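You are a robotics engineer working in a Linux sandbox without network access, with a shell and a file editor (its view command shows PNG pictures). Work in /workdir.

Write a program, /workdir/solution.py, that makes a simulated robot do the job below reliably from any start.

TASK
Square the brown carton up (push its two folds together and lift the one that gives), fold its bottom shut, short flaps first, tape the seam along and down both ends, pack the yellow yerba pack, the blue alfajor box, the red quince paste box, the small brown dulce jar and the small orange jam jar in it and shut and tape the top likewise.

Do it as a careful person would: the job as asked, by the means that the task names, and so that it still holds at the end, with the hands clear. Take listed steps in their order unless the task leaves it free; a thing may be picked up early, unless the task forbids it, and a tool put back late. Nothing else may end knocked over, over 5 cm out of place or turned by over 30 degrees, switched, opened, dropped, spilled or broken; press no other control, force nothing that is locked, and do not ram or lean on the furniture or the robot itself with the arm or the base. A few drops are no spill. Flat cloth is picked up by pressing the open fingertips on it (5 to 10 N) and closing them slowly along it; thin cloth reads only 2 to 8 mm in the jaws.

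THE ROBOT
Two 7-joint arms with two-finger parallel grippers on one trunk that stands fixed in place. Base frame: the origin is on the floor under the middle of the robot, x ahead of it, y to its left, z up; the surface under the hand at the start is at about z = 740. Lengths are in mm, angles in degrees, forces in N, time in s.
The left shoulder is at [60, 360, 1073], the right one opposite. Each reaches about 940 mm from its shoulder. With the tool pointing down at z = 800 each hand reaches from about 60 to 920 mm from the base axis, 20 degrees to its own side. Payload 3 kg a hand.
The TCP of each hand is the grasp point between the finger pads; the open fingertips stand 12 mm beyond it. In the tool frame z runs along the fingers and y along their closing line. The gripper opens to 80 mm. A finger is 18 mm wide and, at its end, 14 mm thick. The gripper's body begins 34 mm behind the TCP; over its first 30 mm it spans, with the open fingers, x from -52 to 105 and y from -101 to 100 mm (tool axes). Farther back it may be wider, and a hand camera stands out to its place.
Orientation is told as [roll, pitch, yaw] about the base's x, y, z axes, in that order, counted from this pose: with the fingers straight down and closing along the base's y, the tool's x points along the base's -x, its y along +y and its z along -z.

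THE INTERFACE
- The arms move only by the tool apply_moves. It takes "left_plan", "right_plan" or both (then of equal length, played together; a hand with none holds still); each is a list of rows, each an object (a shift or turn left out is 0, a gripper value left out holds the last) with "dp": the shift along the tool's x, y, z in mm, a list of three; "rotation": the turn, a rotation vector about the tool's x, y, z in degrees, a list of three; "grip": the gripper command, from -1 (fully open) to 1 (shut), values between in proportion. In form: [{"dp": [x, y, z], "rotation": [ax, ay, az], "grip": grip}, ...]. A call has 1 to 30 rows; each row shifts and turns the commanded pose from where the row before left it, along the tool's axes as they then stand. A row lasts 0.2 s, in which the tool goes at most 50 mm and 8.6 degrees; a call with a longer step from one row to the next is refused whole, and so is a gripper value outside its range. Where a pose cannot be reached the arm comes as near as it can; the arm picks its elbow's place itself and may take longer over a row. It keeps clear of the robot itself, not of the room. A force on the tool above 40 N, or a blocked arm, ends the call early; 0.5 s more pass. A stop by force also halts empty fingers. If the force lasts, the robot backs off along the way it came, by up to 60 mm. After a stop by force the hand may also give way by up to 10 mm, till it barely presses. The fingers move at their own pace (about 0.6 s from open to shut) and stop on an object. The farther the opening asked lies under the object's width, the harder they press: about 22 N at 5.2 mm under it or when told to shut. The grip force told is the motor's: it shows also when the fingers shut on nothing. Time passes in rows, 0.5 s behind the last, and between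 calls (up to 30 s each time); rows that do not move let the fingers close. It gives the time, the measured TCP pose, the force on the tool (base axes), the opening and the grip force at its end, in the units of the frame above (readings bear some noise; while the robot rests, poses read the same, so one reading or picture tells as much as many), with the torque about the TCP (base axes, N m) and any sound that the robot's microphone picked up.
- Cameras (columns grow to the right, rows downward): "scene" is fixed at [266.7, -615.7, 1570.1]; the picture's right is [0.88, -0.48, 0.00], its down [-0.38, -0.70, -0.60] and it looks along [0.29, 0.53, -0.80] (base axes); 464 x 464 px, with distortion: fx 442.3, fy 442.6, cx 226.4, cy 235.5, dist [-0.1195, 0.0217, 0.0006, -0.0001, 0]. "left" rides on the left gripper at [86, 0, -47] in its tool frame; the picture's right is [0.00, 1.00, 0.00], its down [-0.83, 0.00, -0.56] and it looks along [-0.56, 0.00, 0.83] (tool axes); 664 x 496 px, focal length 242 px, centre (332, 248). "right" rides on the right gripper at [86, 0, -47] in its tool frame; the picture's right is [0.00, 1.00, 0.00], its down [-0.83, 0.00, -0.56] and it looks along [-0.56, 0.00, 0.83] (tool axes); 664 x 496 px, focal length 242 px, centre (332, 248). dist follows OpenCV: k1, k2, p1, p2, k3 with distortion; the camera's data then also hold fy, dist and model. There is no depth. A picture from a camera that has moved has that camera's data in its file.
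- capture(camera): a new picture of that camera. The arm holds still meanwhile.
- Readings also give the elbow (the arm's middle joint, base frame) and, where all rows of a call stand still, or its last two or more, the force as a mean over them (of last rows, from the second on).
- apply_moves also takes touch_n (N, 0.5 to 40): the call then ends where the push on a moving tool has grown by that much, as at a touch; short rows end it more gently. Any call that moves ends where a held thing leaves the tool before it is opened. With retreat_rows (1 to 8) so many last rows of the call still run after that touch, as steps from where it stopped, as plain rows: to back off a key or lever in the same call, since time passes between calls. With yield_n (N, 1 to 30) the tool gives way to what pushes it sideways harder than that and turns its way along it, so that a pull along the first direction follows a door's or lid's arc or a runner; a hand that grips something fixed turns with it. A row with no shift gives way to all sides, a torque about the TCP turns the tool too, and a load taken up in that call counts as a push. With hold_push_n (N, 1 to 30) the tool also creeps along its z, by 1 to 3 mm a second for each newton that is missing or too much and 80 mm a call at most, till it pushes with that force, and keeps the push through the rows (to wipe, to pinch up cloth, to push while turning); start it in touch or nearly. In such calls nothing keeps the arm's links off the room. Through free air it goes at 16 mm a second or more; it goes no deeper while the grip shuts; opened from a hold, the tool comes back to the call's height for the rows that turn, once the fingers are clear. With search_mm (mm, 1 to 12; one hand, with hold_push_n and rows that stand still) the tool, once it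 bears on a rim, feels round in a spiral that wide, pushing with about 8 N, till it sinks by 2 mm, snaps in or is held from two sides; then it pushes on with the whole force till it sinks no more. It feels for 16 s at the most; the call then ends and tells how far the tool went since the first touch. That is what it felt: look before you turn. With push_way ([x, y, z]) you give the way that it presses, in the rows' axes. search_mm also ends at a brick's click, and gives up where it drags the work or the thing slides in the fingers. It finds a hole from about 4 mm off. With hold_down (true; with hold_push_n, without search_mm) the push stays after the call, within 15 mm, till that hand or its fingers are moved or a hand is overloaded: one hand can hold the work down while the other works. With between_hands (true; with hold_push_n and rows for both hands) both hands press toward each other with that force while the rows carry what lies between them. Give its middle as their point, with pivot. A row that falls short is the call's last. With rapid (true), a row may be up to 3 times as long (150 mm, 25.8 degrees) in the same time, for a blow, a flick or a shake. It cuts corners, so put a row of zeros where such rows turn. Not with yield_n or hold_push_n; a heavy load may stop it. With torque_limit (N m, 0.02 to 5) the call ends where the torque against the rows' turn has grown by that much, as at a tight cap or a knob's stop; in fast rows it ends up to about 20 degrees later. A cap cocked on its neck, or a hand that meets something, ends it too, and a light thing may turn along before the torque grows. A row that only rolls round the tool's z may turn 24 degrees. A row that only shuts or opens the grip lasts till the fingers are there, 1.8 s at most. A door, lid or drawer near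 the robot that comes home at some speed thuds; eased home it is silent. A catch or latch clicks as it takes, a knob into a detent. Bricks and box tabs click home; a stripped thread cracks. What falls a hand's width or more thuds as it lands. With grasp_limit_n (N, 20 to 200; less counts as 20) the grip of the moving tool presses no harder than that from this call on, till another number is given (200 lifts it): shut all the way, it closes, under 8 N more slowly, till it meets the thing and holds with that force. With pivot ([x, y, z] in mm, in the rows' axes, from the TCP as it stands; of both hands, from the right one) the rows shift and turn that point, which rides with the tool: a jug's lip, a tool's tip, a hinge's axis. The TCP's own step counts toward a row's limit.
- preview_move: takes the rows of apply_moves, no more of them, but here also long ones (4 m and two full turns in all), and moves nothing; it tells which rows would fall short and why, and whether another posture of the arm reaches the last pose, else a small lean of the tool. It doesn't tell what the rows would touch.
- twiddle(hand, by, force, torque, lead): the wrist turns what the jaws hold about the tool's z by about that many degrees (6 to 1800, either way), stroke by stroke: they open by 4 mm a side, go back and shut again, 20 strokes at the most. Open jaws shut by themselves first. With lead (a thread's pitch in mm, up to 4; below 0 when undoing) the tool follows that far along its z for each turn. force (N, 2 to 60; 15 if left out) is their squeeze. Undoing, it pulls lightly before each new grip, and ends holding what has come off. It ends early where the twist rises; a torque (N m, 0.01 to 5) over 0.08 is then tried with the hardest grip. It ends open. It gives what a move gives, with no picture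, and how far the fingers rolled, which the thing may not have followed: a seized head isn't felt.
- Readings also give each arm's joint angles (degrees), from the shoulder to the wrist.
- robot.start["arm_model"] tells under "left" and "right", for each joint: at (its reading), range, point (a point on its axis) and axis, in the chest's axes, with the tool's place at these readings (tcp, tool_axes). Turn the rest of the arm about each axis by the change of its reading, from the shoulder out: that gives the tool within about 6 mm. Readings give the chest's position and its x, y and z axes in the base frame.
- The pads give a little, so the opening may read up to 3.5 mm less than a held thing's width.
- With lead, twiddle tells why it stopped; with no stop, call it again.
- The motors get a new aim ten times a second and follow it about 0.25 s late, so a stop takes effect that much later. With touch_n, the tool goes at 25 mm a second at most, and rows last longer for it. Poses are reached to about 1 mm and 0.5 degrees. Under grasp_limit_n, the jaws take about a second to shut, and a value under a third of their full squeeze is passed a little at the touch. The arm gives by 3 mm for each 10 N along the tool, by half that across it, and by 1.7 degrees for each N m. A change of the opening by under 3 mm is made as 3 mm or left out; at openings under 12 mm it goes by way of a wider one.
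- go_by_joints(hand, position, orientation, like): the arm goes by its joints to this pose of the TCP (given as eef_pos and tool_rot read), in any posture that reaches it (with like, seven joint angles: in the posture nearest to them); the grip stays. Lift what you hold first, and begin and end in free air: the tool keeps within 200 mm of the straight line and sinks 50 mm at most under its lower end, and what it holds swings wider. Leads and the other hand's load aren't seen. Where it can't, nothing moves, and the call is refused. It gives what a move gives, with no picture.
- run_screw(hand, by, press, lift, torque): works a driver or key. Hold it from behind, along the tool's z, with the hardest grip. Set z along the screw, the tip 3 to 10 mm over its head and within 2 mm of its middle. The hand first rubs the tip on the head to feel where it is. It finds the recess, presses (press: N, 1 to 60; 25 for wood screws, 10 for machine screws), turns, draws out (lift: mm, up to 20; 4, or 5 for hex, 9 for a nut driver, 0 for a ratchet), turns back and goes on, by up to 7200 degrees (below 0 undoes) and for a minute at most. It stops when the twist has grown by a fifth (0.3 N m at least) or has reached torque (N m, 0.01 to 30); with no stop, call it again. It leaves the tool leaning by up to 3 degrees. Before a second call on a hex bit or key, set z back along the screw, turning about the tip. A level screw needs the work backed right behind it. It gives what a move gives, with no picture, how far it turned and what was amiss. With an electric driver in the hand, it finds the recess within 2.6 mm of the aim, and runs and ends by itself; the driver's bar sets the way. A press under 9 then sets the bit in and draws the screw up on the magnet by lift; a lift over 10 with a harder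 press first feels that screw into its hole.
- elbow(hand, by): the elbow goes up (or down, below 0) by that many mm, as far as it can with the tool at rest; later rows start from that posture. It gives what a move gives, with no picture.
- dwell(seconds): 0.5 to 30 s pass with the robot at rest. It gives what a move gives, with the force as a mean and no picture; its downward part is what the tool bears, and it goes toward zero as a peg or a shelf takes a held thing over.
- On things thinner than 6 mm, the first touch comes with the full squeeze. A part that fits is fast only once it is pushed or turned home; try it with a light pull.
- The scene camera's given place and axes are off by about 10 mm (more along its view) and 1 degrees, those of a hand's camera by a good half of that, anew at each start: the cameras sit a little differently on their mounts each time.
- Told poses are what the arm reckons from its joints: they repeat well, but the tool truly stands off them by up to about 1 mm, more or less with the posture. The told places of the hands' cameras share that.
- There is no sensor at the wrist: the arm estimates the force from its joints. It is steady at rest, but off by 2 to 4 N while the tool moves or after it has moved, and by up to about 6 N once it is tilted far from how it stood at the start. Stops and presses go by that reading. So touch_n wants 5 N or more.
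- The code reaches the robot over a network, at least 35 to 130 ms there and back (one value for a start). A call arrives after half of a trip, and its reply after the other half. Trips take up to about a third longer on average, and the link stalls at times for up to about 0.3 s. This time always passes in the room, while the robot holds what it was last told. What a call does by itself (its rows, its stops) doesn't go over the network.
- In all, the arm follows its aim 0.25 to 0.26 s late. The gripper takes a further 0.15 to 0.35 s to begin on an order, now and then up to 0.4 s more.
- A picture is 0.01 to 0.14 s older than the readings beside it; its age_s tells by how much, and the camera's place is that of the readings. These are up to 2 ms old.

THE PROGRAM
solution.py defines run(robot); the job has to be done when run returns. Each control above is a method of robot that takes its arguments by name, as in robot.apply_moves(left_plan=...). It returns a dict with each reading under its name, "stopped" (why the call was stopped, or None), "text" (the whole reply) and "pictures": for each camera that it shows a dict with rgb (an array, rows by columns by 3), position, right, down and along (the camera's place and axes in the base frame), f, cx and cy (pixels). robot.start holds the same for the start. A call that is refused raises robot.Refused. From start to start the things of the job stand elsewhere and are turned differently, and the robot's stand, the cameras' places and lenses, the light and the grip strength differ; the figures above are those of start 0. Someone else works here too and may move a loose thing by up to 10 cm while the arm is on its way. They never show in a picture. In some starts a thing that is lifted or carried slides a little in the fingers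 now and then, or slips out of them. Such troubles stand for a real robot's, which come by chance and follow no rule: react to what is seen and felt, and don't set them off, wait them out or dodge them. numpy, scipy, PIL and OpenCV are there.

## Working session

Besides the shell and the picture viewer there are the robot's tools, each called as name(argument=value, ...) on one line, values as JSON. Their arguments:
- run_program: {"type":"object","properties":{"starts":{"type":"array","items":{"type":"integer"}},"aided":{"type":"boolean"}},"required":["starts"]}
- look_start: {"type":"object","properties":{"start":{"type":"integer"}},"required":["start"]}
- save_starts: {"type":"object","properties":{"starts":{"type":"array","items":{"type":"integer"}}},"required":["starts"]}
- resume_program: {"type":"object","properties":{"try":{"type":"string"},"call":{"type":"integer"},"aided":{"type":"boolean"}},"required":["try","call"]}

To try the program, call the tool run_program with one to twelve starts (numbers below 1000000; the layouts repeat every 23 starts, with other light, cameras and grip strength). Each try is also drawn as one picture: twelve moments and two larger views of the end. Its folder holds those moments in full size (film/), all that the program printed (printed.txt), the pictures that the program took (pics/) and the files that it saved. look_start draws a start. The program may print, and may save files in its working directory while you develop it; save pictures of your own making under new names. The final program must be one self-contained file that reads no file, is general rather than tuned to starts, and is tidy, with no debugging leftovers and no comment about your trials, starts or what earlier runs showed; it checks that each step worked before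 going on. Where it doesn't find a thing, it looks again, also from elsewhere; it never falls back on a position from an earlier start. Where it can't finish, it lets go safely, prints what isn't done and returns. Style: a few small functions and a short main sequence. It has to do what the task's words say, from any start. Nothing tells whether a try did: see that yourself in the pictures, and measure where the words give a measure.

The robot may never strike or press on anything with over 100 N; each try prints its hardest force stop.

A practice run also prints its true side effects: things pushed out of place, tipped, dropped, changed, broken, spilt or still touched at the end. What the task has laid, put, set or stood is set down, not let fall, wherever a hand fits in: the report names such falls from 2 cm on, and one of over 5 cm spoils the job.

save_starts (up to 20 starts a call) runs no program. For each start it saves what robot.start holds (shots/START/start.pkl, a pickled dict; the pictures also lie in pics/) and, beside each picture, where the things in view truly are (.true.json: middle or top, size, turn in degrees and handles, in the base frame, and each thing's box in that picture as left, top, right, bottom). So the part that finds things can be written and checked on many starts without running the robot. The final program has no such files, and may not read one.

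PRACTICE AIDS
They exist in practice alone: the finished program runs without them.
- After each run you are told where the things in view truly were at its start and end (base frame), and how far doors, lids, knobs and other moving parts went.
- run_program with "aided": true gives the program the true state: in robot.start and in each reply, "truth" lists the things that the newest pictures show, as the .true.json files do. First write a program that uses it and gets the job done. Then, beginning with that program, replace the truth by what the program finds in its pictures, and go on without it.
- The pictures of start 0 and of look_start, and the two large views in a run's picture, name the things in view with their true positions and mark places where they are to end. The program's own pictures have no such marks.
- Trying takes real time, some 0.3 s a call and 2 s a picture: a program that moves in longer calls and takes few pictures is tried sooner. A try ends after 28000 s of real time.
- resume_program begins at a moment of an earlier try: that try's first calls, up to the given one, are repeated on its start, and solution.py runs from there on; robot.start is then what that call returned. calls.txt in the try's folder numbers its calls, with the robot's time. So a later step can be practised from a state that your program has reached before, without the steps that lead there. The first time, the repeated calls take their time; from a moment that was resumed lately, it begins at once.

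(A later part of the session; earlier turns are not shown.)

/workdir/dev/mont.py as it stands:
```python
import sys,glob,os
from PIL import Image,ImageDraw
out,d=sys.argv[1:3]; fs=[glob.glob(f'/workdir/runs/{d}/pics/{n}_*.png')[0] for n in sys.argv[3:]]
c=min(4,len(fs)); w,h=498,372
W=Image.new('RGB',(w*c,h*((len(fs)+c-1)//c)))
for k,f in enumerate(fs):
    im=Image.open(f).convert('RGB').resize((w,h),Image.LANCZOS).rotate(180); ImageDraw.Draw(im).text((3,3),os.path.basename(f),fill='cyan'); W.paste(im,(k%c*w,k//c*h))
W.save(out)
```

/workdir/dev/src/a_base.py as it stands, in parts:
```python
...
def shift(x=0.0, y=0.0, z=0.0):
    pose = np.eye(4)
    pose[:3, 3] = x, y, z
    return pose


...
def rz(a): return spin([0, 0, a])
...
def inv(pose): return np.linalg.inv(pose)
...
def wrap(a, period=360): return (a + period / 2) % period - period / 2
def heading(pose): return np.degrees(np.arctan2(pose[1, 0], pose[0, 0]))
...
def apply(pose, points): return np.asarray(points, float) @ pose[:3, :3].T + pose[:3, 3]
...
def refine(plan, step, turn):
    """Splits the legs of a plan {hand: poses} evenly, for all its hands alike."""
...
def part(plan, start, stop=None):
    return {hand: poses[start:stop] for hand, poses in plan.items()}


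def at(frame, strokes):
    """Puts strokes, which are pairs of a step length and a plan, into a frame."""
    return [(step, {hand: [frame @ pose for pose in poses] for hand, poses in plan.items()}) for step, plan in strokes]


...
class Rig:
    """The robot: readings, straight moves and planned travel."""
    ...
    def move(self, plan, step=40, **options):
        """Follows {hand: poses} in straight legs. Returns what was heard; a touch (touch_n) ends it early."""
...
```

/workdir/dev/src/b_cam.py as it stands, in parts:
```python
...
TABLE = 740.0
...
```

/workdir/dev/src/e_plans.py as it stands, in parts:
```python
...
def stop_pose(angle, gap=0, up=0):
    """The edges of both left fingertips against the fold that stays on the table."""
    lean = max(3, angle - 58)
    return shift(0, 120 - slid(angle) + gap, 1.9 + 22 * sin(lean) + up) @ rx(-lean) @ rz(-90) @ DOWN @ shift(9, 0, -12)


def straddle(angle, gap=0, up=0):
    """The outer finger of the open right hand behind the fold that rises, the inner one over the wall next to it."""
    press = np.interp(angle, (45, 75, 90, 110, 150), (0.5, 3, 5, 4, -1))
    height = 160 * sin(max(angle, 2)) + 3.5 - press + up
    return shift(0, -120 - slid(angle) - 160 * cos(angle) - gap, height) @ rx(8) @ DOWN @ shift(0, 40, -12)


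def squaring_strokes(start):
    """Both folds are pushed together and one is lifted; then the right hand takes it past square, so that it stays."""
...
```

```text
truly, at the start (base frame, mm): brown carton middle [651.0, -203.0, 742.0], turned -90.0 degrees; yellow yerba pack middle [669.0, 169.0, 775.0], turned 13.0 degrees; brown carton inside top [606.0, -203.0, 823.0], turned -90.0 degrees; blue alfajor box middle [648.0, 258.0, 771.0], turned 13.0 degrees; red quince paste box middle [700.0, 37.0, 767.0], turned 13.0 degrees; small brown dulce jar middle [636.0, 83.0, 779.0], turned 13.0 degrees; small orange jam jar middle [737.0, 108.0, 779.0], turned 13.0 degrees; brown carton front bottom flap middle [560.0, -204.0, 742.0], turned to 0.0 degrees (shut 90.0, open 0.0); brown carton left bottom flap middle [563.0, -163.0, 748.0], turned to 0.0 degrees (shut 90.0, open 0.0); brown carton left wall middle [651.0, -163.0, 748.0], turned to 2.0 degrees (shut 90.0, open 0.0); brown carton back bottom flap middle [561.0, -363.0, 751.0], turned to 0.0 degrees (shut 90.0, open 0.0); brown carton back wall middle [652.0, -363.0, 751.0], turned to 178.0 degrees (shut 90.0, open 0.0); brown carton left top flap middle [738.0, -162.0, 748.0], turned to 0.0 degrees (shut 90.0, open 0.0); brown carton front top flap middle [742.0, -202.0, 742.0], turned to 0.0 degrees (shut 90.0, open 0.0); brown carton back top flap middle [744.0, -362.0, 751.0], turned to 0.0 degrees (shut 90.0, open 0.0); green parts tray middle [672.0, 156.0, 746.0], turned 13.0 degrees
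truly, at the end (base frame, mm): brown carton middle [513.0, -106.0, 792.0], turned 30.0 degrees; brown carton right top flap middle [628.0, -135.0, 839.0], turned to 89.7 degrees (shut 90.0, open 0.0); brown carton left top flap middle [486.0, -215.0, 839.0], turned to 89.7 degrees (shut 90.0, open 0.0); brown carton front top flap middle [533.0, -141.0, 843.0], turned to 90.0 degrees (shut 90.0, open 0.0); brown carton back top flap middle [581.0, -209.0, 843.0], turned to 90.0 degrees (shut 90.0, open 0.0); brown carton left wall middle [452.0, -237.0, 792.0], turned to 87.6 degrees (shut 90.0, open 0.0); brown carton right wall middle [662.0, -113.0, 792.0], turned to 87.6 degrees (shut 90.0, open 0.0); brown carton back wall middle [601.0, -244.0, 792.0], turned to 92.4 degrees (shut 90.0, open 0.0); green parts tray middle [672.0, 156.0, 746.0], turned 13.0 degrees; red tape gun middle [634.0, -582.0, 769.0], turned 1.0 degrees
truly, parts that move: brown carton front bottom flap turns from 90 (shut) to 0 (open) degrees: 0 at the start, 0 to 90.3 on the way, 90 at the end; brown carton left bottom flap turns from 90 (shut) to 0 (open) degrees: 0 at the start, 0 to 165 on the way, 89.7 at the end; brown carton left wall turns from 90 (shut) to 0 (open) degrees: 2 at the start, 2 to 134.2 on the way, 87.6 at the end; brown carton back bottom flap turns from 90 (shut) to 0 (open) degrees: 0 at the start, 0 to 90.2 on the way, 90 at the end; brown carton back wall turns from 90 (shut) to 0 (open) degrees: 178 at the start, 45.8 to 178 on the way, 92.4 at the end; brown carton left top flap turns from 90 (shut) to 0 (open) degrees: 0 at the start, -1.7 to 99.3 on the way, 89.7 at the end; brown carton front top flap turns from 90 (shut) to 0 (open) degrees: 0 at the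 start, -65.1 to 90.1 on the way, 90 at the end; brown carton back top flap turns from 90 (shut) to 0 (open) degrees: 0 at the start, -66.2 to 90 on the way, 90 at the end
The carton is packed and taped.

start 6023: the program ran to its end; ended at 1106 s after 625 calls; force stops 0; side effects: none; picture: runs/124_start6023/film.png
truly, at the start (base frame, mm): brown carton middle [617.0, -158.0, 742.0], turned -88.0 degrees; yellow yerba pack middle [669.0, 172.0, 775.0], turned 56.0 degrees; brown carton inside top [572.0, -160.0, 823.0], turned -88.0 degrees; blue alfajor box middle [592.0, 224.0, 771.0], turned 56.0 degrees; red quince paste box middle [780.0, 97.0, 767.0], turned 56.0 degrees; small brown dulce jar middle [702.0, 87.0, 779.0], turned 56.0 degrees; small orange jam jar middle [760.0, 173.0, 779.0], turned 56.0 degrees; brown carton back bottom flap middle [532.0, -322.0, 751.0], turned to 0.0 degrees (shut 90.0, open 0.0); brown carton front bottom flap middle [525.0, -162.0, 742.0], turned to 0.0 degrees (shut 90.0, open 0.0); brown carton left bottom flap middle [527.0, -122.0, 748.0], turned to 0.0 degrees (shut 90.0, open 0.0); green parts tray middle [679.0, 165.0, 746.0], turned 56.0 degrees; brown carton back wall middle [623.0, -318.0, 751.0], turned to 178.0 degrees (shut 90.0, open 0.0); brown carton left wall middle [615.0, -118.0, 748.0], turned to 2.0 degrees (shut 90.0, open 0.0); brown carton back top flap middle [715.0, -314.0, 751.0], turned to 0.0 degrees (shut 90.0, open 0.0); brown carton front top flap middle [708.0, -154.0, 742.0], turned to 0.0 degrees (shut 90.0, open 0.0); brown carton left top flap middle [702.0, -114.0, 748.0], turned to 0.0 degrees (shut 90.0, open 0.0)
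truly, at the end (base frame, mm): brown carton middle [476.0, -73.0, 792.0], turned 37.0 degrees; brown carton right top flap middle [594.0, -90.0, 839.0], turned to 90.0 degrees (shut 90.0, open 0.0); brown carton left top flap middle [462.0, -184.0, 839.0], turned to 90.0 degrees (shut 90.0, open 0.0); brown carton right wall middle [625.0, -64.0, 792.0], turned to 87.6 degrees (shut 90.0, open 0.0); brown carton front top flap middle [501.0, -106.0, 843.0], turned to 90.3 degrees (shut 90.0, open 0.0); brown carton left wall middle [430.0, -210.0, 792.0], turned to 87.6 degrees (shut 90.0, open 0.0); brown carton back top flap middle [555.0, -168.0, 843.0], turned to 90.2 degrees (shut 90.0, open 0.0); brown carton back wall middle [579.0, -201.0, 792.0], turned to 92.4 degrees (shut 90.0, open 0.0); green parts tray middle [679.0, 165.0, 746.0], turned 56.0 degrees; red tape gun middle [611.0, -534.0, 769.0], turned 14.0 degrees
truly, parts that move: brown carton back bottom flap turns from 90 (shut) to 0 (open) degrees: 0 at the start, 0 to 90.2 on the way, 90 at the end; brown carton front bottom flap turns from 90 (shut) to 0 (open) degrees: 0 at the start, 0 to 90.3 on the way, 90 at the end; brown carton left bottom flap turns from 90 (shut) to 0 (open) degrees: 0 at the start, 0 to 165.2 on the way, 89.7 at the end; brown carton back wall turns from 90 (shut) to 0 (open) degrees: 178 at the start, 45.9 to 178 on the way, 92.4 at the end; brown carton left wall turns from 90 (shut) to 0 (open) degrees: 2 at the start, 2 to 134.1 on the way, 87.6 at the end; brown carton back top flap turns from 90 (shut) to 0 (open) degrees: 0 at the start, -66.6 to 90.2 on the way, 90.2 at the end; brown carton front top flap turns from 90 (shut) to 0 (open) degrees: 0 at the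 start, -66 to 90.3 on the way, 90.3 at the end; brown carton left top flap turns from 90 (shut) to 0 (open) degrees: 0 at the start, 0 to 100.1 on the way, 90 at the end
The carton is packed and taped.

start 6024: the program ran to its end; ended at 1111 s after 631 calls; force stops 0; side effects: none; picture: runs/124_start6024/film.png
truly, at the start (base frame, mm): brown carton middle [669.0, -41.0, 742.0], turned -96.0 degrees; yellow yerba pack middle [826.0, 294.0, 775.0], turned 8.0 degrees; brown carton inside top [625.0, -36.0, 823.0], turned -96.0 degrees; blue alfajor box middle [813.0, 385.0, 771.0], turned 8.0 degrees; red quince paste box middle [846.0, 160.0, 767.0], turned 8.0 degrees; small brown dulce jar middle [785.0, 212.0, 779.0], turned 8.0 degrees; small orange jam jar middle [888.0, 227.0, 779.0], turned 8.0 degrees; brown carton back bottom flap middle [563.0, -191.0, 751.0], turned to 0.0 degrees (shut 90.0, open 0.0); brown carton back wall middle [654.0, -200.0, 751.0], turned to 178.0 degrees (shut 90.0, open 0.0); brown carton back top flap middle [745.0, -209.0, 751.0], turned to 0.0 degrees (shut 90.0, open 0.0); brown carton front bottom flap middle [578.0, -32.0, 742.0], turned to 0.0 degrees (shut 90.0, open 0.0); brown carton left bottom flap middle [586.0, 8.0, 748.0], turned to 0.0 degrees (shut 90.0, open 0.0); brown carton left wall middle [673.0, -1.0, 748.0], turned to 2.0 degrees (shut 90.0, open 0.0); brown carton front top flap middle [760.0, -50.0, 742.0], turned to 0.0 degrees (shut 90.0, open 0.0); brown carton left top flap middle [760.0, -9.0, 748.0], turned to 0.0 degrees (shut 90.0, open 0.0); red tape gun middle [714.0, -453.0, 769.0], turned -21.0 degrees
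truly, at the end (base frame, mm): brown carton middle [561.0, -100.0, 792.0], turned 23.0 degrees; brown carton right top flap middle [671.0, -145.0, 839.0], turned to 89.9 degrees (shut 90.0, open 0.0); brown carton left top flap middle [520.0, -205.0, 839.0], turned to 89.9 degrees (shut 90.0, open 0.0); brown carton front top flap middle [577.0, -138.0, 843.0], turned to 90.2 degrees (shut 90.0, open 0.0); brown carton back top flap middle [615.0, -211.0, 843.0], turned to 90.1 degrees (shut 90.0, open 0.0); brown carton right wall middle [708.0, -127.0, 792.0], turned to 87.6 degrees (shut 90.0, open 0.0); brown carton left wall middle [483.0, -222.0, 792.0], turned to 87.6 degrees (shut 90.0, open 0.0); brown carton back wall middle [630.0, -249.0, 792.0], turned to 92.4 degrees (shut 90.0, open 0.0); red tape gun middle [714.0, -456.0, 769.0], turned -20.0 degrees; green parts tray middle [828.0, 281.0, 746.0], turned 8.0 degrees
truly, parts that move: brown carton back bottom flap turns from 90 (shut) to 0 (open) degrees: 0 at the start, 0 to 90.2 on the way, 90 at the end; brown carton back wall turns from 90 (shut) to 0 (open) degrees: 178 at the start, 45.8 to 178 on the way, 92.4 at the end; brown carton back top flap turns from 90 (shut) to 0 (open) degrees: 0 at the start, -66.5 to 90.1 on the way, 90.1 at the end; brown carton front bottom flap turns from 90 (shut) to 0 (open) degrees: 0 at the start, -0.1 to 90.3 on the way, 90 at the end; brown carton left bottom flap turns from 90 (shut) to 0 (open) degrees: 0 at the start, 0 to 164.6 on the way, 89.7 at the end; brown carton left wall turns from 90 (shut) to 0 (open) degrees: 2 at the start, 2 to 134.2 on the way, 87.6 at the end; brown carton front top flap turns from 90 (shut) to 0 (open) degrees: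 0 at the start, -64.8 to 90.2 on the way, 90.2 at the end; brown carton left top flap turns from 90 (shut) to 0 (open) degrees: 0 at the start, -0.7 to 99.8 on the way, 89.9 at the end
The carton is packed and taped.
```

```bash
cd /workdir/dev; d=/workdir/runs/124_start6018; ls $d/pics/*.png | xargs -n1 basename | sed 's/.png//; s/_left/L/; s/_right/R/' | tr '\n' ' '; echo; head -110 $d/calls.txt | awk '{printf "%s:%s:%s ", $1, $2, substr($4,1,2)}'; echo; grep -n "^def square" -B22 -A34 src/f_steps.py; grep -n "^def squaring_strokes" -B3 -A42 src/e_plans.py
```

```text
000L 000R 000_scene 007L 008R 017L 018R 026L 027R 038L 039R 048L 049R 056L 057R 068L 069R 078L 079R 094L 095R 103L 104R 118L 119R 127L 128R 152L 153R 158L 159R 166L 167R 186L 187R 200L 201R 206L 207R 214L 215R 233L 234R 247L 248R 253L 254R 260L 261R 279L 280R 293L 294R 299L 300R 314L 315R 320L 321R 335L 336R 341L 342R 
1:0.8:ap 2:2.4:go 3:3.7:go 4:5.2:go 5:6.0:ap 6:6.2:ca 7:6.3:ca 8:8.2:go 9:10.2:go 10:11.9:go 11:13.5:go 12:15.2:go 13:16.0:ap 14:16.1:ca 15:16.3:ca 16:17.9:go 17:19.3:go 18:20.8:go 19:22.4:go 20:24.0:go 21:24.8:ap 22:25.0:ca 23:25.1:ca 24:26.8:go 25:28.3:go 26:30.0:go 27:31.6:go 28:33.2:go 29:35.5:go 30:37.1:go 31:37.9:ap 32:38.1:ca 33:38.3:ca 34:39.9:go 35:42.0:go 36:43.7:go 37:45.3:go 38:46.8:go 39:47.7:ap 40:47.9:ca 41:48.0:ca 42:49.8:go 43:52.1:go 44:53.6:go 45:55.2:go 46:56.1:ap 47:56.2:ca 48:56.4:ca 49:75.6:ap 50:77.2:go 51:78.9:go 52:80.4:go 53:81.9:go 54:83.3:go 55:84.8:go 56:85.6:ap 57:85.7:ca 58:85.9:ca 59:87.8:ap 60:89.5:go 61:91.2:go 62:92.7:go 63:94.2:go 64:95.0:ap 65:95.2:ca 66:95.3:ca 67:97.2:ap 68:99.3:ap 69:102.3:ap 70:103.6:ap 71:104.4:ap 72:106.4:go 73:108.1:go 74:109.7:go 75:111.3:go 76:112.8:go 77:114.5:ap 78:114.6:ca 79:114.8:ca 80:116.5:ap 81:118.1:go 82:119.7:go 83:121.3:go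 84:122.8:go 85:123.7:ap 86:123.8:ca 87:123.9:ca 88:125.8:ap 89:128.1:ap 90:129.5:ap 91:130.9:ap 92:131.7:ap 93:132.6:go 94:134.2:go 95:135.8:go 96:137.3:go 97:138.9:go 98:139.8:ap 99:139.9:ca 100:140.1:ca 101:141.8:ap 102:143.2:go 103:144.7:go 104:146.3:go 105:147.9:go 106:148.7:ap 107:148.8:ca 108:149.0:ca 109:150.6:ap 110:152.4:ap 
24-    costs = 0.03 * norm((places - here) * [1, 1, 3]) + 8 * (np.arange(len(places)) > 0)
25-    costs += 0.1 * np.maximum(510 - places[:, 0], 0)
26-    tube = shift(0, -slid(90))
27-    room = np.vstack([swept([shift(0, -slid(a))], skin(tube_parts(a)[:1])) for a in (2, 135)])
28-    tasks = [squaring_strokes(0), standing_up_strokes(tube, 80, tube @ rz(90))[:4]]
29-    return scene.choose_site(places, costs, tasks, room, skin(tube_parts(2)[:1]))
30-
31-
32-def make_room(scene):
33-    """Drags the flat carton to where it can be squared."""
34-    for _ in range(3):
35-        site = squaring_site(scene)
36-        if apart(site, scene.carton.pose) < 8:
37-            return
38-        strokes = drag_strokes(scene.carton.pose, site)
39-        scene.reach(strokes, 80)
40-        scene.rig.follow(strokes[:2])
41-        scene.rig.move(strokes[2][1], strokes[2][0], hold_push_n=11)
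42-        scene.rig.follow(strokes[3:])
43-        scene.expect(site)
44-
45-
46:def square(scene):
47-    rig, carton = scene.rig, scene.carton
48-    scene.expect()
49-    if carton.shape[0] < 10:
50-        make_room(scene)
51-    if carton.shape[0] < 68:
52-        start = carton.shape[0] * (carton.shape[0] > 10)
53-        strokes = at(carton.pose, squaring_strokes(start))
54-        scene.reach(strokes, 80)
55-        rig.grip(['left'], 50)
56-        rig.follow(strokes[:4])
57-        rig.move(strokes[4][1], strokes[4][0], touch_n=8)
58-        rig.follow(strokes[5:])
59-        scene.expect(carton.pose @ shift(0, slid(start) - slid(90)), shape=(80,))
60-    require(68 <= carton.shape[0] < 110, 'the carton has not stayed square')
61-
62-
63-def carry(scene, strokes, opening):
64-    """Makes turning strokes, once the hands feel the carton between them."""
65-    rig = scene.rig
66-    scene.reach(strokes, opening)
67-    rig.follow(strokes[:2])
68-    free = rig.force['left'] - rig.force['right']
69-    rig.follow(strokes[2:3])
70-    require(norm(rig.force['left'] - rig.force['right'] - free) > 6, 'the hands do not hold the carton')
71-    rig.follow(strokes[3:])
72-
73-
74-def stand_up(scene):
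75-    carton = scene.carton
76-    places = scatter((max(scene.edge + 100, 450), 650), (-260, -80), (70, 100))
77-    costs = 0.03 * norm((places - [530, -170, 85]) * [1, 1, 3]) + 0.3 * np.maximum(scene.edge + 135 - places[:, 0], 0)
78-    tasks = [standing_up_strokes(rz(-90), 90, np.eye(4))[4:], bottom_ends_strokes()]
79-    site = scene.choose_site(places, costs, tasks, np.array([[0, 0, z, 150] for z in (30, 130)]))
80-    carry(scene, standing_up_strokes(carton.pose, carton.shape[0], site), 70)
34-    return shift(0, -120 - slid(angle) - 160 * cos(angle) - gap, height) @ rx(8) @ DOWN @ shift(0, 40, -12)
35-
36-
37:def squaring_strokes(start):
38-    """Both folds are pushed together and one is lifted; then the right hand takes it past square, so that it stays."""
39-    def both(*stations): return {'left': [stop_pose(*s) for s in stations], 'right': [straddle(*s) for s in stations]}
40-    push = [(0, -1), (2, -7), (6, -8), (15, -5), (30, -3), (45, -1.5), (60, 0), (75, 0), (85, 0), (93, 0)]
41-    return at(shift(0, slid(start)), [
42-        (25, both((start, 12, 100), (start, 12, 14))), (5, both((start, 12), *(s for s in push if s[0] >= start))),
43-        (20, {'left': [stop_pose(93, 25, 25), stop_pose(80, 70, 130), stop_pose(70, 150, 230)]}),
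44-        (6, {'right': [straddle(a) for a in (100, 110, 122)]}), (2.5, {'right': [straddle(a) for a in (127, 132)]}),
45-        (8, {'right': [straddle(a, 0, 2.5) for a in (120, 110, 100, 90)] + [straddle(80, 0, 8), straddle(75, 10, 12)]}),
46-        (40, {'right': [straddle(75, 10, 110)]})])
47-
48-
49-def turning_strokes(start, end, size, contact, roll, turn):
50-    """The fingertips of both hands clamp a box of this size, carry it while turning it about y, and set it down."""
51-    def tip(angle, gap):
52-        lean = 14 * cos(angle)
53-        wall = shift(0, size[1] / 2 + gap + 9 * abs(sin(lean)))
54-        return wall @ ry(angle) @ rx(lean - 90) @ rz(90) @ DOWN @ shift(0, 0, -12)
55-
56-    def clamp(*stations):
57-        frames = [blend(start, end, f) @ shift(*apply(shift(0, 0, z) @ ry(turn * f), (0, 0, contact)))
58-                  for f, z, _ in stations]
59-        return pair(frames, [tip(roll + turn * f, gap) for f, _, gap in stations])
60-
61-    first, top, last = size[2] / 2, np.hypot(size[0], size[2]) / 2 + 15, size[0 if turn == 90 else 2] / 2
62-    near, away, press = clamp((0, first, 22)), clamp((1, last - 1, 22)), -4.5
63-    return [(40, {hand: [raised(near[hand][0], 130), *near[hand]] for hand in HANDS}), (8, clamp((0, first, 6))),
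64-            (3, clamp((0, first, press))), (15, clamp((0, top, press))),
65-            (20, clamp(*((f, top, press) for f in np.linspace(0, 1, 13)), (1, last + 8, press))),
66-            (3, clamp((1, last - 1, press))), (6, away), (40, {hand: [raised(away[hand][0], 130)] for hand in HANDS})]
67-
68-
69-def standing_up_strokes(tube, angle, end):
70-    start = tube @ shift(0, -115 * cos(angle) / sin(angle))
71-    return turning_strokes(start, end @ rz(-90), (260, 247, 167), 32, -45, 90)
72-
73-
74-def flipping_strokes():
75-    return turning_strokes(np.eye(4), np.eye(4), (247, 167, 184), 25, -180, 180)
76-
77-
78-def shifting_strokes(start, end, diagonal=1, camera=0):
79-    """The open fingers of both hands close in on two opposite corners, and slide the shut carton along."""
```

View /workdir/runs/124_start6018/film.png

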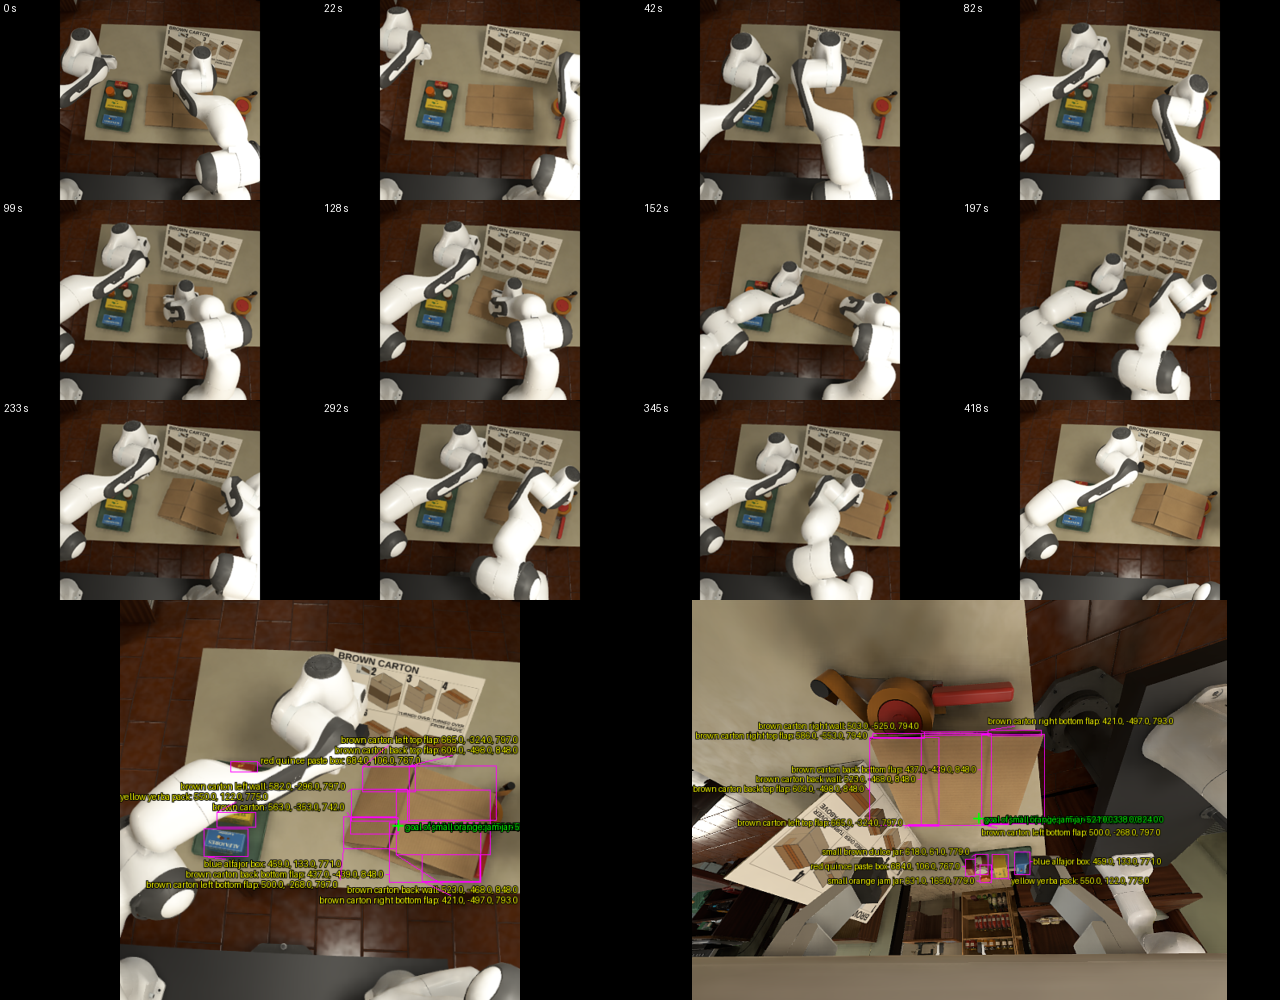

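```bash
cd /workdir/dev; d=/workdir/runs/124_start6018; sed -n 106,215p $d/calls.txt | awk '{printf "%s:%s:%s ", $1, $2, substr($4,1,2)}'; echo; sed -n 1,35p src/e_plans.py; python3 mont.py /tmp/m.png 124_start6018 118 119 127 128 152 153 166 167 186 187 233 234
```

```text
106:148.7:ap 107:148.8:ca 108:149.0:ca 109:150.6:ap 110:152.4:ap 111:159.1:ap 112:165.4:ap 113:166.3:ap 114:167.9:dw 115:169.2:ap 116:170.2:ap 117:171.1:ap 118:172.3:ap 119:175.7:ap 120:177.9:ap 121:178.9:ap 122:180.2:go 123:181.7:go 124:183.2:go 125:184.6:go 126:186.1:go 127:186.9:ap 128:187.1:ca 129:187.2:ca 130:188.4:ap 131:189.3:go 132:190.1:go 133:191.0:ap 134:191.1:ca 135:191.2:ca 136:192.3:ap 137:193.8:go 138:195.5:go 139:197.4:go 140:198.2:ap 141:198.4:ca 142:198.5:ca 143:200.2:ap 144:201.9:ap 145:208.5:ap 146:210.6:ap 147:214.3:ap 148:218.0:ap 149:221.1:ap 150:226.3:ap 151:227.6:ap 152:228.8:ap 153:230.0:go 154:231.6:go 155:233.2:go 156:235.4:go 157:237.1:ap 158:237.2:ca 159:237.4:ca 160:239.4:dw 161:240.2:ap 162:241.3:ap 163:242.1:ap 164:243.2:ap 165:244.0:ap 166:244.9:ap 167:245.9:ap 168:247.0:go 169:248.0:go 170:248.8:ap 171:249.0:ca 172:249.3:ca 173:250.5:ap 174:251.3:go 175:252.2:go 176:253.1:ap 177:253.2:ca 178:253.3:ca 179:254.4:ap 180:256.0:go 181:257.6:go 182:259.5:go 183:260.3:ap 184:260.5:ca 185:260.6:ca 186:262.1:ap 187:264.0:ap 188:270.7:ap 189:272.7:ap 190:276.4:ap 191:280.1:ap 192:283.1:ap 193:288.4:ap 194:289.6:ap 195:290.9:ap 196:292.4:go 197:294.0:go 198:295.6:go 199:297.1:go 200:298.0:ap 201:298.1:ca 202:298.2:ca 203:300.3:dw 204:301.1:ap 205:302.4:ap 206:303.3:ap 207:304.5:ap 208:305.4:ap 209:306.2:ap 210:307.1:ap 211:308.1:go 212:309.1:go 213:310.0:ap 214:310.1:ca 215:310.3:ca 


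# ---------------------------------------------------------------- strokes, mostly in the carton's frame

def skin(parts):
    """Balls without size all over convex parts."""
    points = [a + (b - a) * f for corners in parts for a in corners[::2] for b in corners[1::2]
              for f in np.linspace(0, 1, 9)]
    return np.insert(np.unique(np.round(np.array(points) / 10) * 10, axis=0), 3, 0, 1)


def drag_strokes(start, end):
    """The open right fingertips press on the flat carton and draw it along."""
    way = [blend(start, end, f) @ shift(0, -80, 22) @ DOWN for f in np.linspace(0, 1, 5)]
    return [(25, {'right': [raised(way[0], 90), raised(way[0], 12)]}), (2, {'right': way[:1]}),
            (10, {'right': way[1:]}), (40, {'right': [raised(way[-1], 90)]})]


def slid(angle):
    """How far the lower wall is pushed along while the carton opens by this angle."""
    return 60 * (1 - cos(min(angle, 90)))


def stop_pose(angle, gap=0, up=0):
    """The edges of both left fingertips against the fold that stays on the table."""
    lean = max(3, angle - 58)
    return shift(0, 120 - slid(angle) + gap, 1.9 + 22 * sin(lean) + up) @ rx(-lean) @ rz(-90) @ DOWN @ shift(9, 0, -12)


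def straddle(angle, gap=0, up=0):
    """The outer finger of the open right hand behind the fold that rises, the inner one over the wall next to it."""
    press = np.interp(angle, (45, 75, 90, 110, 150), (0.5, 3, 5, 4, -1))
    height = 160 * sin(max(angle, 2)) + 3.5 - press + up
    return shift(0, -120 - slid(angle) - 160 * cos(angle) - gap, height) @ rx(8) @ DOWN @ shift(0, 40, -12)
```

View /tmp/m.png

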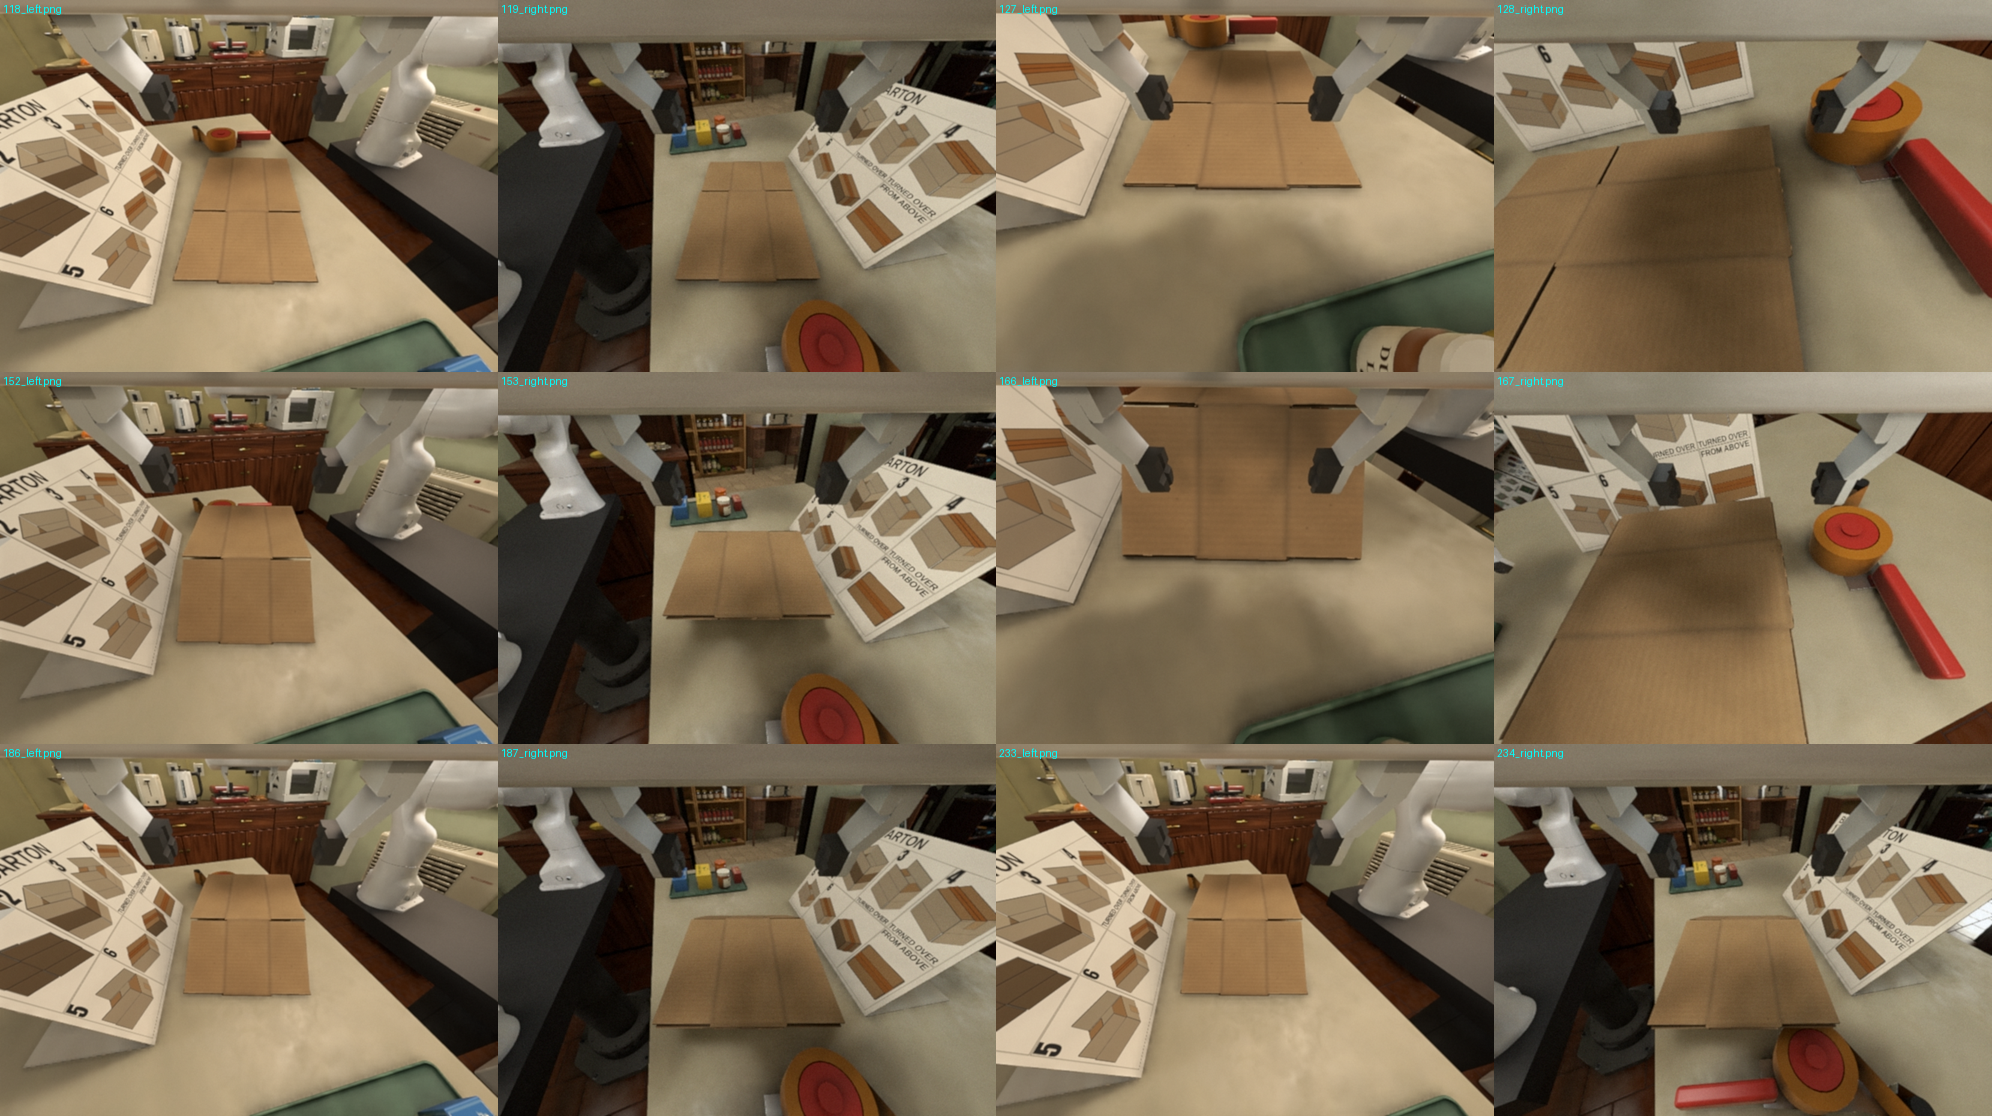

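```bash
cd /workdir/dev; cat src/a_base.py src/b_cam.py src/c_things.py src/d_scene.py src/e_plans.py src/f_steps.py > /workdir/solution.py
cat >> /workdir/solution.py <<'E'


def run(robot):
    np.set_printoptions(suppress=True, precision=1, linewidth=200)
    rig = Rig(robot)
    pose = rig.pose['right'] @ inv(straddle(0, 12, 14))
    print('z', pose[2, 3], (rig.pose['left'] @ inv(stop_pose(0, 12, 14)))[:3, 3])
    pose = shift(*pose[:2, 3], TABLE) @ rz(heading(pose))
    print('pose', pose[:3, 3], heading(pose), rig.q['right'])
    T = {}
    def show(tag):
        for c in ('left', 'right'): T.update({t['name']: t for t in robot.capture(camera=c)['truth']})
        R = pose[:3, :3].T; c = T.get('brown carton')
        print(tag, 'R', R @ rig.reply['right_wrist_force'], 'L', R @ rig.reply['left_wrist_force'], 'tq', R @ rig.reply['right_torque'], 'err', R @ (rig.pose['right'] - rig.aim['right'])[:3, 3],
              c and (apply(inv(pose), c['centre']), round(wrap(c['yaw'] + 90 - heading(pose), 180), 1)), T['brown carton left wall'].get('now'), rig.q['right'].round())
    show('start')
    strokes = at(pose, squaring_strokes(0))
    path = refine({hand: [rig.aim[hand], *poses] for hand, poses in strokes[1][1].items()}, 5, 2)
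    n = len(path['left']); print(n)
    for a, b in ((1, 31), (31, 46), (46, 52), (52, 56), (56, 59), (59, 62), (62, 65), (65, 68), (68, n)):
        if a >= n: break
        try: rig.move(part(path, a, b), 5.2)
        except Trouble as e: print(e); show(b); break
        show(b - 1)
E
```

```text
(no output)
```

resume_program(try="124_start6018", call=110, aided=true)

```text
start 6018: the program ran to its end; ended at 169 s after 17 calls; force stops 0; side effects: encomienda right is still touched; encomienda back is still touched; encomienda left is still touched; picture: runs/125_start6018/film.png
truly, at the start (base frame, mm): brown carton middle [577.0, -167.0, 742.0], turned -92.0 degrees; yellow yerba pack middle [550.0, 122.0, 775.0], turned 83.0 degrees; brown carton inside top [532.0, -165.0, 823.0], turned -92.0 degrees; blue alfajor box middle [459.0, 133.0, 771.0], turned 83.0 degrees; red quince paste box middle [684.0, 106.0, 767.0], turned 83.0 degrees; small brown dulce jar middle [618.0, 61.0, 779.0], turned 83.0 degrees; small orange jam jar middle [631.0, 165.0, 779.0], turned 83.0 degrees; brown carton back wall middle [572.0, -326.0, 751.0], turned to 178.0 degrees (shut 90.0, open 0.0); brown carton back top flap middle [664.0, -329.0, 751.0], turned to 0.0 degrees (shut 90.0, open 0.0); brown carton back bottom flap middle [481.0, -324.0, 751.0], turned to 0.0 degrees (shut 90.0, open 0.0); brown carton front top flap middle [668.0, -169.0, 742.0], turned to 0.0 degrees (shut 90.0, open 0.0); brown carton left wall middle [578.0, -126.0, 748.0], turned to 2.0 degrees (shut 90.0, open 0.0); brown carton left top flap middle [665.0, -129.0, 748.0], turned to 0.0 degrees (shut 90.0, open 0.0); carton leaflet middle [865.0, -348.0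, 873.0], turned -100.0 degrees; brown carton front bottom flap middle [485.0, -164.0, 742.0], turned to 0.0 degrees (shut 90.0, open 0.0); brown carton left bottom flap middle [490.0, -124.0, 748.0], turned to 0.0 degrees (shut 90.0, open 0.0)
truly, at the end (base frame, mm): brown carton middle [590.0, -282.0, 744.0], turned -110.0 degrees; yellow yerba pack middle [550.0, 122.0, 775.0], turned 83.0 degrees; blue alfajor box middle [459.0, 133.0, 771.0], turned 83.0 degrees; red quince paste box middle [684.0, 106.0, 767.0], turned 83.0 degrees; brown carton left wall middle [634.0, -161.0, 828.0], turned to 96.3 degrees (shut 90.0, open 0.0); brown carton back wall middle [595.0, -269.0, 907.0], turned to 83.7 degrees (shut 90.0, open 0.0); brown carton right wall middle [551.0, -390.0, 824.0], turned to 96.3 degrees (shut 90.0, open 0.0); brown carton left top flap middle [716.0, -190.0, 828.0], turned to 0.0 degrees (shut 90.0, open 0.0); brown carton left bottom flap middle [551.0, -131.0, 828.0], turned to 0.0 degrees (shut 90.0, open 0.0); brown carton back bottom flap middle [509.0, -238.0, 907.0], turned to 0.0 degrees (shut 90.0, open 0.0); brown carton back top flap middle [681.0, -300.0, 907.0], turned to 0.0 degrees (shut 90.0, open 0.0); brown carton right bottom flap middle [469.0, -361.0, 823.0], turned to -0.0 degrees (shut 90.0, open 0.0); brown carton right top flap middle [633.0, -420.0, 823.0], turned to -0.0 degrees (shut 90.0, open 0.0); brown carton front top flap middle [676.0, -313.0, 744.0], turned to 0.0 degrees (shut 90.0, open 0.0); brown carton front bottom flap middle [504.0, -251.0, 744.0], turned to 0.0 degrees (shut 90.0, open 0.0); green parts tray middle [563.0, 121.0, 746.0], turned 83.0 degrees
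truly, parts that move: brown carton back wall turns from 90 (shut) to 0 (open) degrees: 178 at the start, 83.7 to 178 on the way, 83.7 at the end; brown carton back top flap turns from 90 (shut) to 0 (open) degrees: 0 at the start, 0 to 0 on the way, 0 at the end; brown carton back bottom flap turns from 90 (shut) to 0 (open) degrees: 0 at the start, 0 to 0 on the way, 0 at the end; brown carton front top flap turns from 90 (shut) to 0 (open) degrees: 0 at the start, 0 to 0 on the way, 0 at the end; brown carton left wall turns from 90 (shut) to 0 (open) degrees: 2 at the start, 2 to 96.3 on the way, 96.3 at the end; brown carton left top flap turns from 90 (shut) to 0 (open) degrees: 0 at the start, 0 to 0 on the way, 0 at the end; brown carton front bottom flap turns from 90 (shut) to 0 (open) degrees: 0 at the start, 0 to 0 on the way, 0 at the end; brown carton left bottom flap turns from 90 (shut) to 0 (open) degrees: 0 at the start, 0 to 0 on the way, 0 at the end
z 740.066488441292 [ 612.3 -218.3  740.4]
pose [ 612.2 -218.   740. ] -20.299999999999994 [-14.4  22.9   3.3 140.3  23.2  17.1 -13.3]
start R [-0.6  0.1  0.3] L [ 0.8 -0.2  0.1] tq [ 0.  -0.1  0. ] err [0. 0. 0.] (array([0.7, 0.3, 2. ]), np.float64(0.3)) 2.0 [-14.  23.   3. 140.  23.  17. -13.]
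58
30 R [-0.1 -4.3  0.9] L [ 1.5  6.1 -0.7] tq [-0.1 -0.1  0.1] err [-0.3 -1.2  0.8] (array([  0.9, -14.6,   2. ]), np.float64(0.3)) 41.2 [ -8.  10.   0. 142.  16.  27.  -2.]
45 R [-0.4 -8.6  4.5] L [ 1.3 10.2  1.8] tq [-0.3 -0.1  0.1] err [-0.  -2.5  1.3] (array([  1.3, -38.9,   2. ]), np.float64(0.3)) 69.3 [ -5.   5.   1. 140.  13.  33.   6.]
51 R [-2.  -7.5  6. ] L [ 0.3  9.1 -0.8] tq [-0.2 -0.3  0.2] err [ 0.8 -2.6  3.8] (array([  1.2, -52.8,   2. ]), np.float64(0.3)) 80.9 [ -4.   4.   2. 139.  12.  34.   9.]
55 R [-0.5 -5.  11.4] L [ 1.3  8.  -1.6] tq [-0.5 -0.1  0.1] err [ 0.6 -2.   4.8] (array([  1.7, -60.1,   3. ]), np.float64(0.3)) 89.8 [ -3.   5.   3. 138.  11.  34.  11.]
58 R [-1.4 -4.7  8.2] L [ 0.1  5.7 -1.6] tq [-0.2 -0.3  0. ] err [ 0.8 -1.7  4.4] (array([  1.3, -67.7,   4. ]), np.float64(0.3)) 96.3 [ -2.   5.   3. 138.  11.  34.  12.]
```

```bash
cp /workdir/dev/solution_119.py /workdir/solution.py
```

```text
(no output)
```

```bash
cd /workdir/dev; cat > pr2.sh <<'S'
#!/bin/bash
cd /workdir/dev; cat src/a_base.py src/b_cam.py src/c_things.py src/d_scene.py src/e_plans.py src/f_steps.py > /workdir/solution.py
cat >> /workdir/solution.py <<E


def run(robot):
    np.set_printoptions(suppress=True, precision=1, linewidth=200)
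    rig = Rig(robot)
    pose = shift(612.2, -218, TABLE) @ rz(-20.3)
    rig.aim = {'left': pose @ stop_pose(93), 'right': pose @ straddle(93)}
    T = {}
    def show(tag):
        for c in ('left', 'right'): T.update({t['name']: t for t in robot.capture(camera=c)['truth']})
        R = pose[:3, :3].T; c = T.get('brown carton')
        print(tag, 'R', R @ rig.reply['right_wrist_force'], 'L', R @ rig.reply['left_wrist_force'], c and apply(inv(pose), c['centre']), apply(inv(pose), T['brown carton left wall']['centre']), T['brown carton left wall'].get('now'))
    show('start')
    for step, st in $1:
        try: rig.move({'left': [pose @ stop_pose(*s) for s in st]}, step)
        except Trouble as e: print(e); show(st); break
        show(st)
E
S
chmod +x pr2.sh; ./pr2.sh "[(20, [(93,25,25),(80,70,130),(70,150,230)])]"
```

```text
(no output)
```

resume_program(try="124_start6018", call=112, aided=true)

```text
start 6018: the program ran to its end; ended at 170 s after 5 calls; force stops 0; side effects: encomienda right is still touched; encomienda back is still touched; picture: runs/126_start6018/film.png
truly, at the start (base frame, mm): brown carton middle [577.0, -167.0, 742.0], turned -92.0 degrees; yellow yerba pack middle [550.0, 122.0, 775.0], turned 83.0 degrees; brown carton inside top [532.0, -165.0, 823.0], turned -92.0 degrees; blue alfajor box middle [459.0, 133.0, 771.0], turned 83.0 degrees; red quince paste box middle [684.0, 106.0, 767.0], turned 83.0 degrees; small brown dulce jar middle [618.0, 61.0, 779.0], turned 83.0 degrees; small orange jam jar middle [631.0, 165.0, 779.0], turned 83.0 degrees; brown carton back wall middle [572.0, -326.0, 751.0], turned to 178.0 degrees (shut 90.0, open 0.0); brown carton back top flap middle [664.0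, -329.0, 751.0], turned to 0.0 degrees (shut 90.0, open 0.0); brown carton back bottom flap middle [481.0, -324.0, 751.0], turned to 0.0 degrees (shut 90.0, open 0.0); brown carton front top flap middle [668.0, -169.0, 742.0], turned to 0.0 degrees (shut 90.0, open 0.0); brown carton left wall middle [578.0, -126.0, 748.0], turned to 2.0 degrees (shut 90.0, open 0.0); brown carton left top flap middle [665.0, -129.0, 748.0], turned to 0.0 degrees (shut 90.0, open 0.0); carton leaflet middle [865.0, -348.0, 873.0], turned -100.0 degrees; brown carton front bottom flap middle [485.0, -164.0, 742.0], turned to 0.0 degrees (shut 90.0, open 0.0); brown carton left bottom flap middle [490.0, -124.0, 748.0], turned to 0.0 degrees (shut 90.0, open 0.0)
truly, at the end (base frame, mm): yellow yerba pack middle [550.0, 122.0, 775.0], turned 83.0 degrees; blue alfajor box middle [459.0, 133.0, 771.0], turned 83.0 degrees; red quince paste box middle [684.0, 106.0, 767.0], turned 83.0 degrees; small brown dulce jar middle [618.0, 61.0, 779.0], turned 83.0 degrees; small orange jam jar middle [631.0, 165.0, 779.0], turned 83.0 degrees; brown carton back wall middle [595.0, -266.0, 905.0], turned to 84.2 degrees (shut 90.0, open 0.0); brown carton right wall middle [550.0, -389.0, 823.0], turned to 95.8 degrees (shut 90.0, open 0.0); brown carton back top flap middle [680.0, -298.0, 905.0], turned to 0.0 degrees (shut 90.0, open 0.0); brown carton back bottom flap middle [509.0, -235.0, 905.0], turned to 0.0 degrees (shut 90.0, open 0.0); brown carton right top flap middle [632.0, -419.0, 823.0], turned to -0.0 degrees (shut 90.0, open 0.0); brown carton right bottom flap middle [468.0, -359.0, 823.0], turned to -0.0 degrees (shut 90.0, open 0.0); brown carton front bottom flap middle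 [503.0, -251.0, 742.0], turned to 0.0 degrees (shut 90.0, open 0.0); brown carton left wall middle [633.0, -160.0, 823.0], turned to 95.8 degrees (shut 90.0, open 0.0); brown carton left top flap middle [716.0, -190.0, 823.0], turned to 0.0 degrees (shut 90.0, open 0.0); brown carton left bottom flap middle [551.0, -130.0, 823.0], turned to 0.0 degrees (shut 90.0, open 0.0); green parts tray middle [563.0, 121.0, 746.0], turned 83.0 degrees
truly, parts that move: brown carton back wall turns from 90 (shut) to 0 (open) degrees: 178 at the start, 83.4 to 178 on the way, 84.2 at the end; brown carton back top flap turns from 90 (shut) to 0 (open) degrees: 0 at the start, 0 to 0 on the way, 0 at the end; brown carton back bottom flap turns from 90 (shut) to 0 (open) degrees: 0 at the start, 0 to 0 on the way, 0 at the end; brown carton front top flap turns from 90 (shut) to 0 (open) degrees: 0 at the start, 0 to 0 on the way, 0 at the end; brown carton left wall turns from 90 (shut) to 0 (open) degrees: 2 at the start, 2 to 96.6 on the way, 95.8 at the end; brown carton left top flap turns from 90 (shut) to 0 (open) degrees: 0 at the start, 0 to 0 on the way, 0 at the end; brown carton front bottom flap turns from 90 (shut) to 0 (open) degrees: 0 at the start, 0 to 0 on the way, 0 at the end; brown carton left bottom flap turns from 90 (shut) to 0 (open) degrees: 0 at the start, 0 to 0 on the way, 0 at the end
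start R [-2.6 -4.8  8.3] L [-0.2  5.6 -2.3] [  1.4 -67.7   5. ] [ 0.7 61.  89. ] 96.6
[(93, 25, 25), (80, 70, 130), (70, 150, 230)] R [-1.9 -0.4  8.6] L [-1.  -1.6 -0.2] [  1.4 -67.7   5. ] [-0.6 61.6 83. ] 95.8
```

```bash
cd /workdir/dev; ./pr2.sh "[(20, [(93,14,0),(93,28,25),(80,70,130),(70,150,230)])]"
```

```text
(no output)
```

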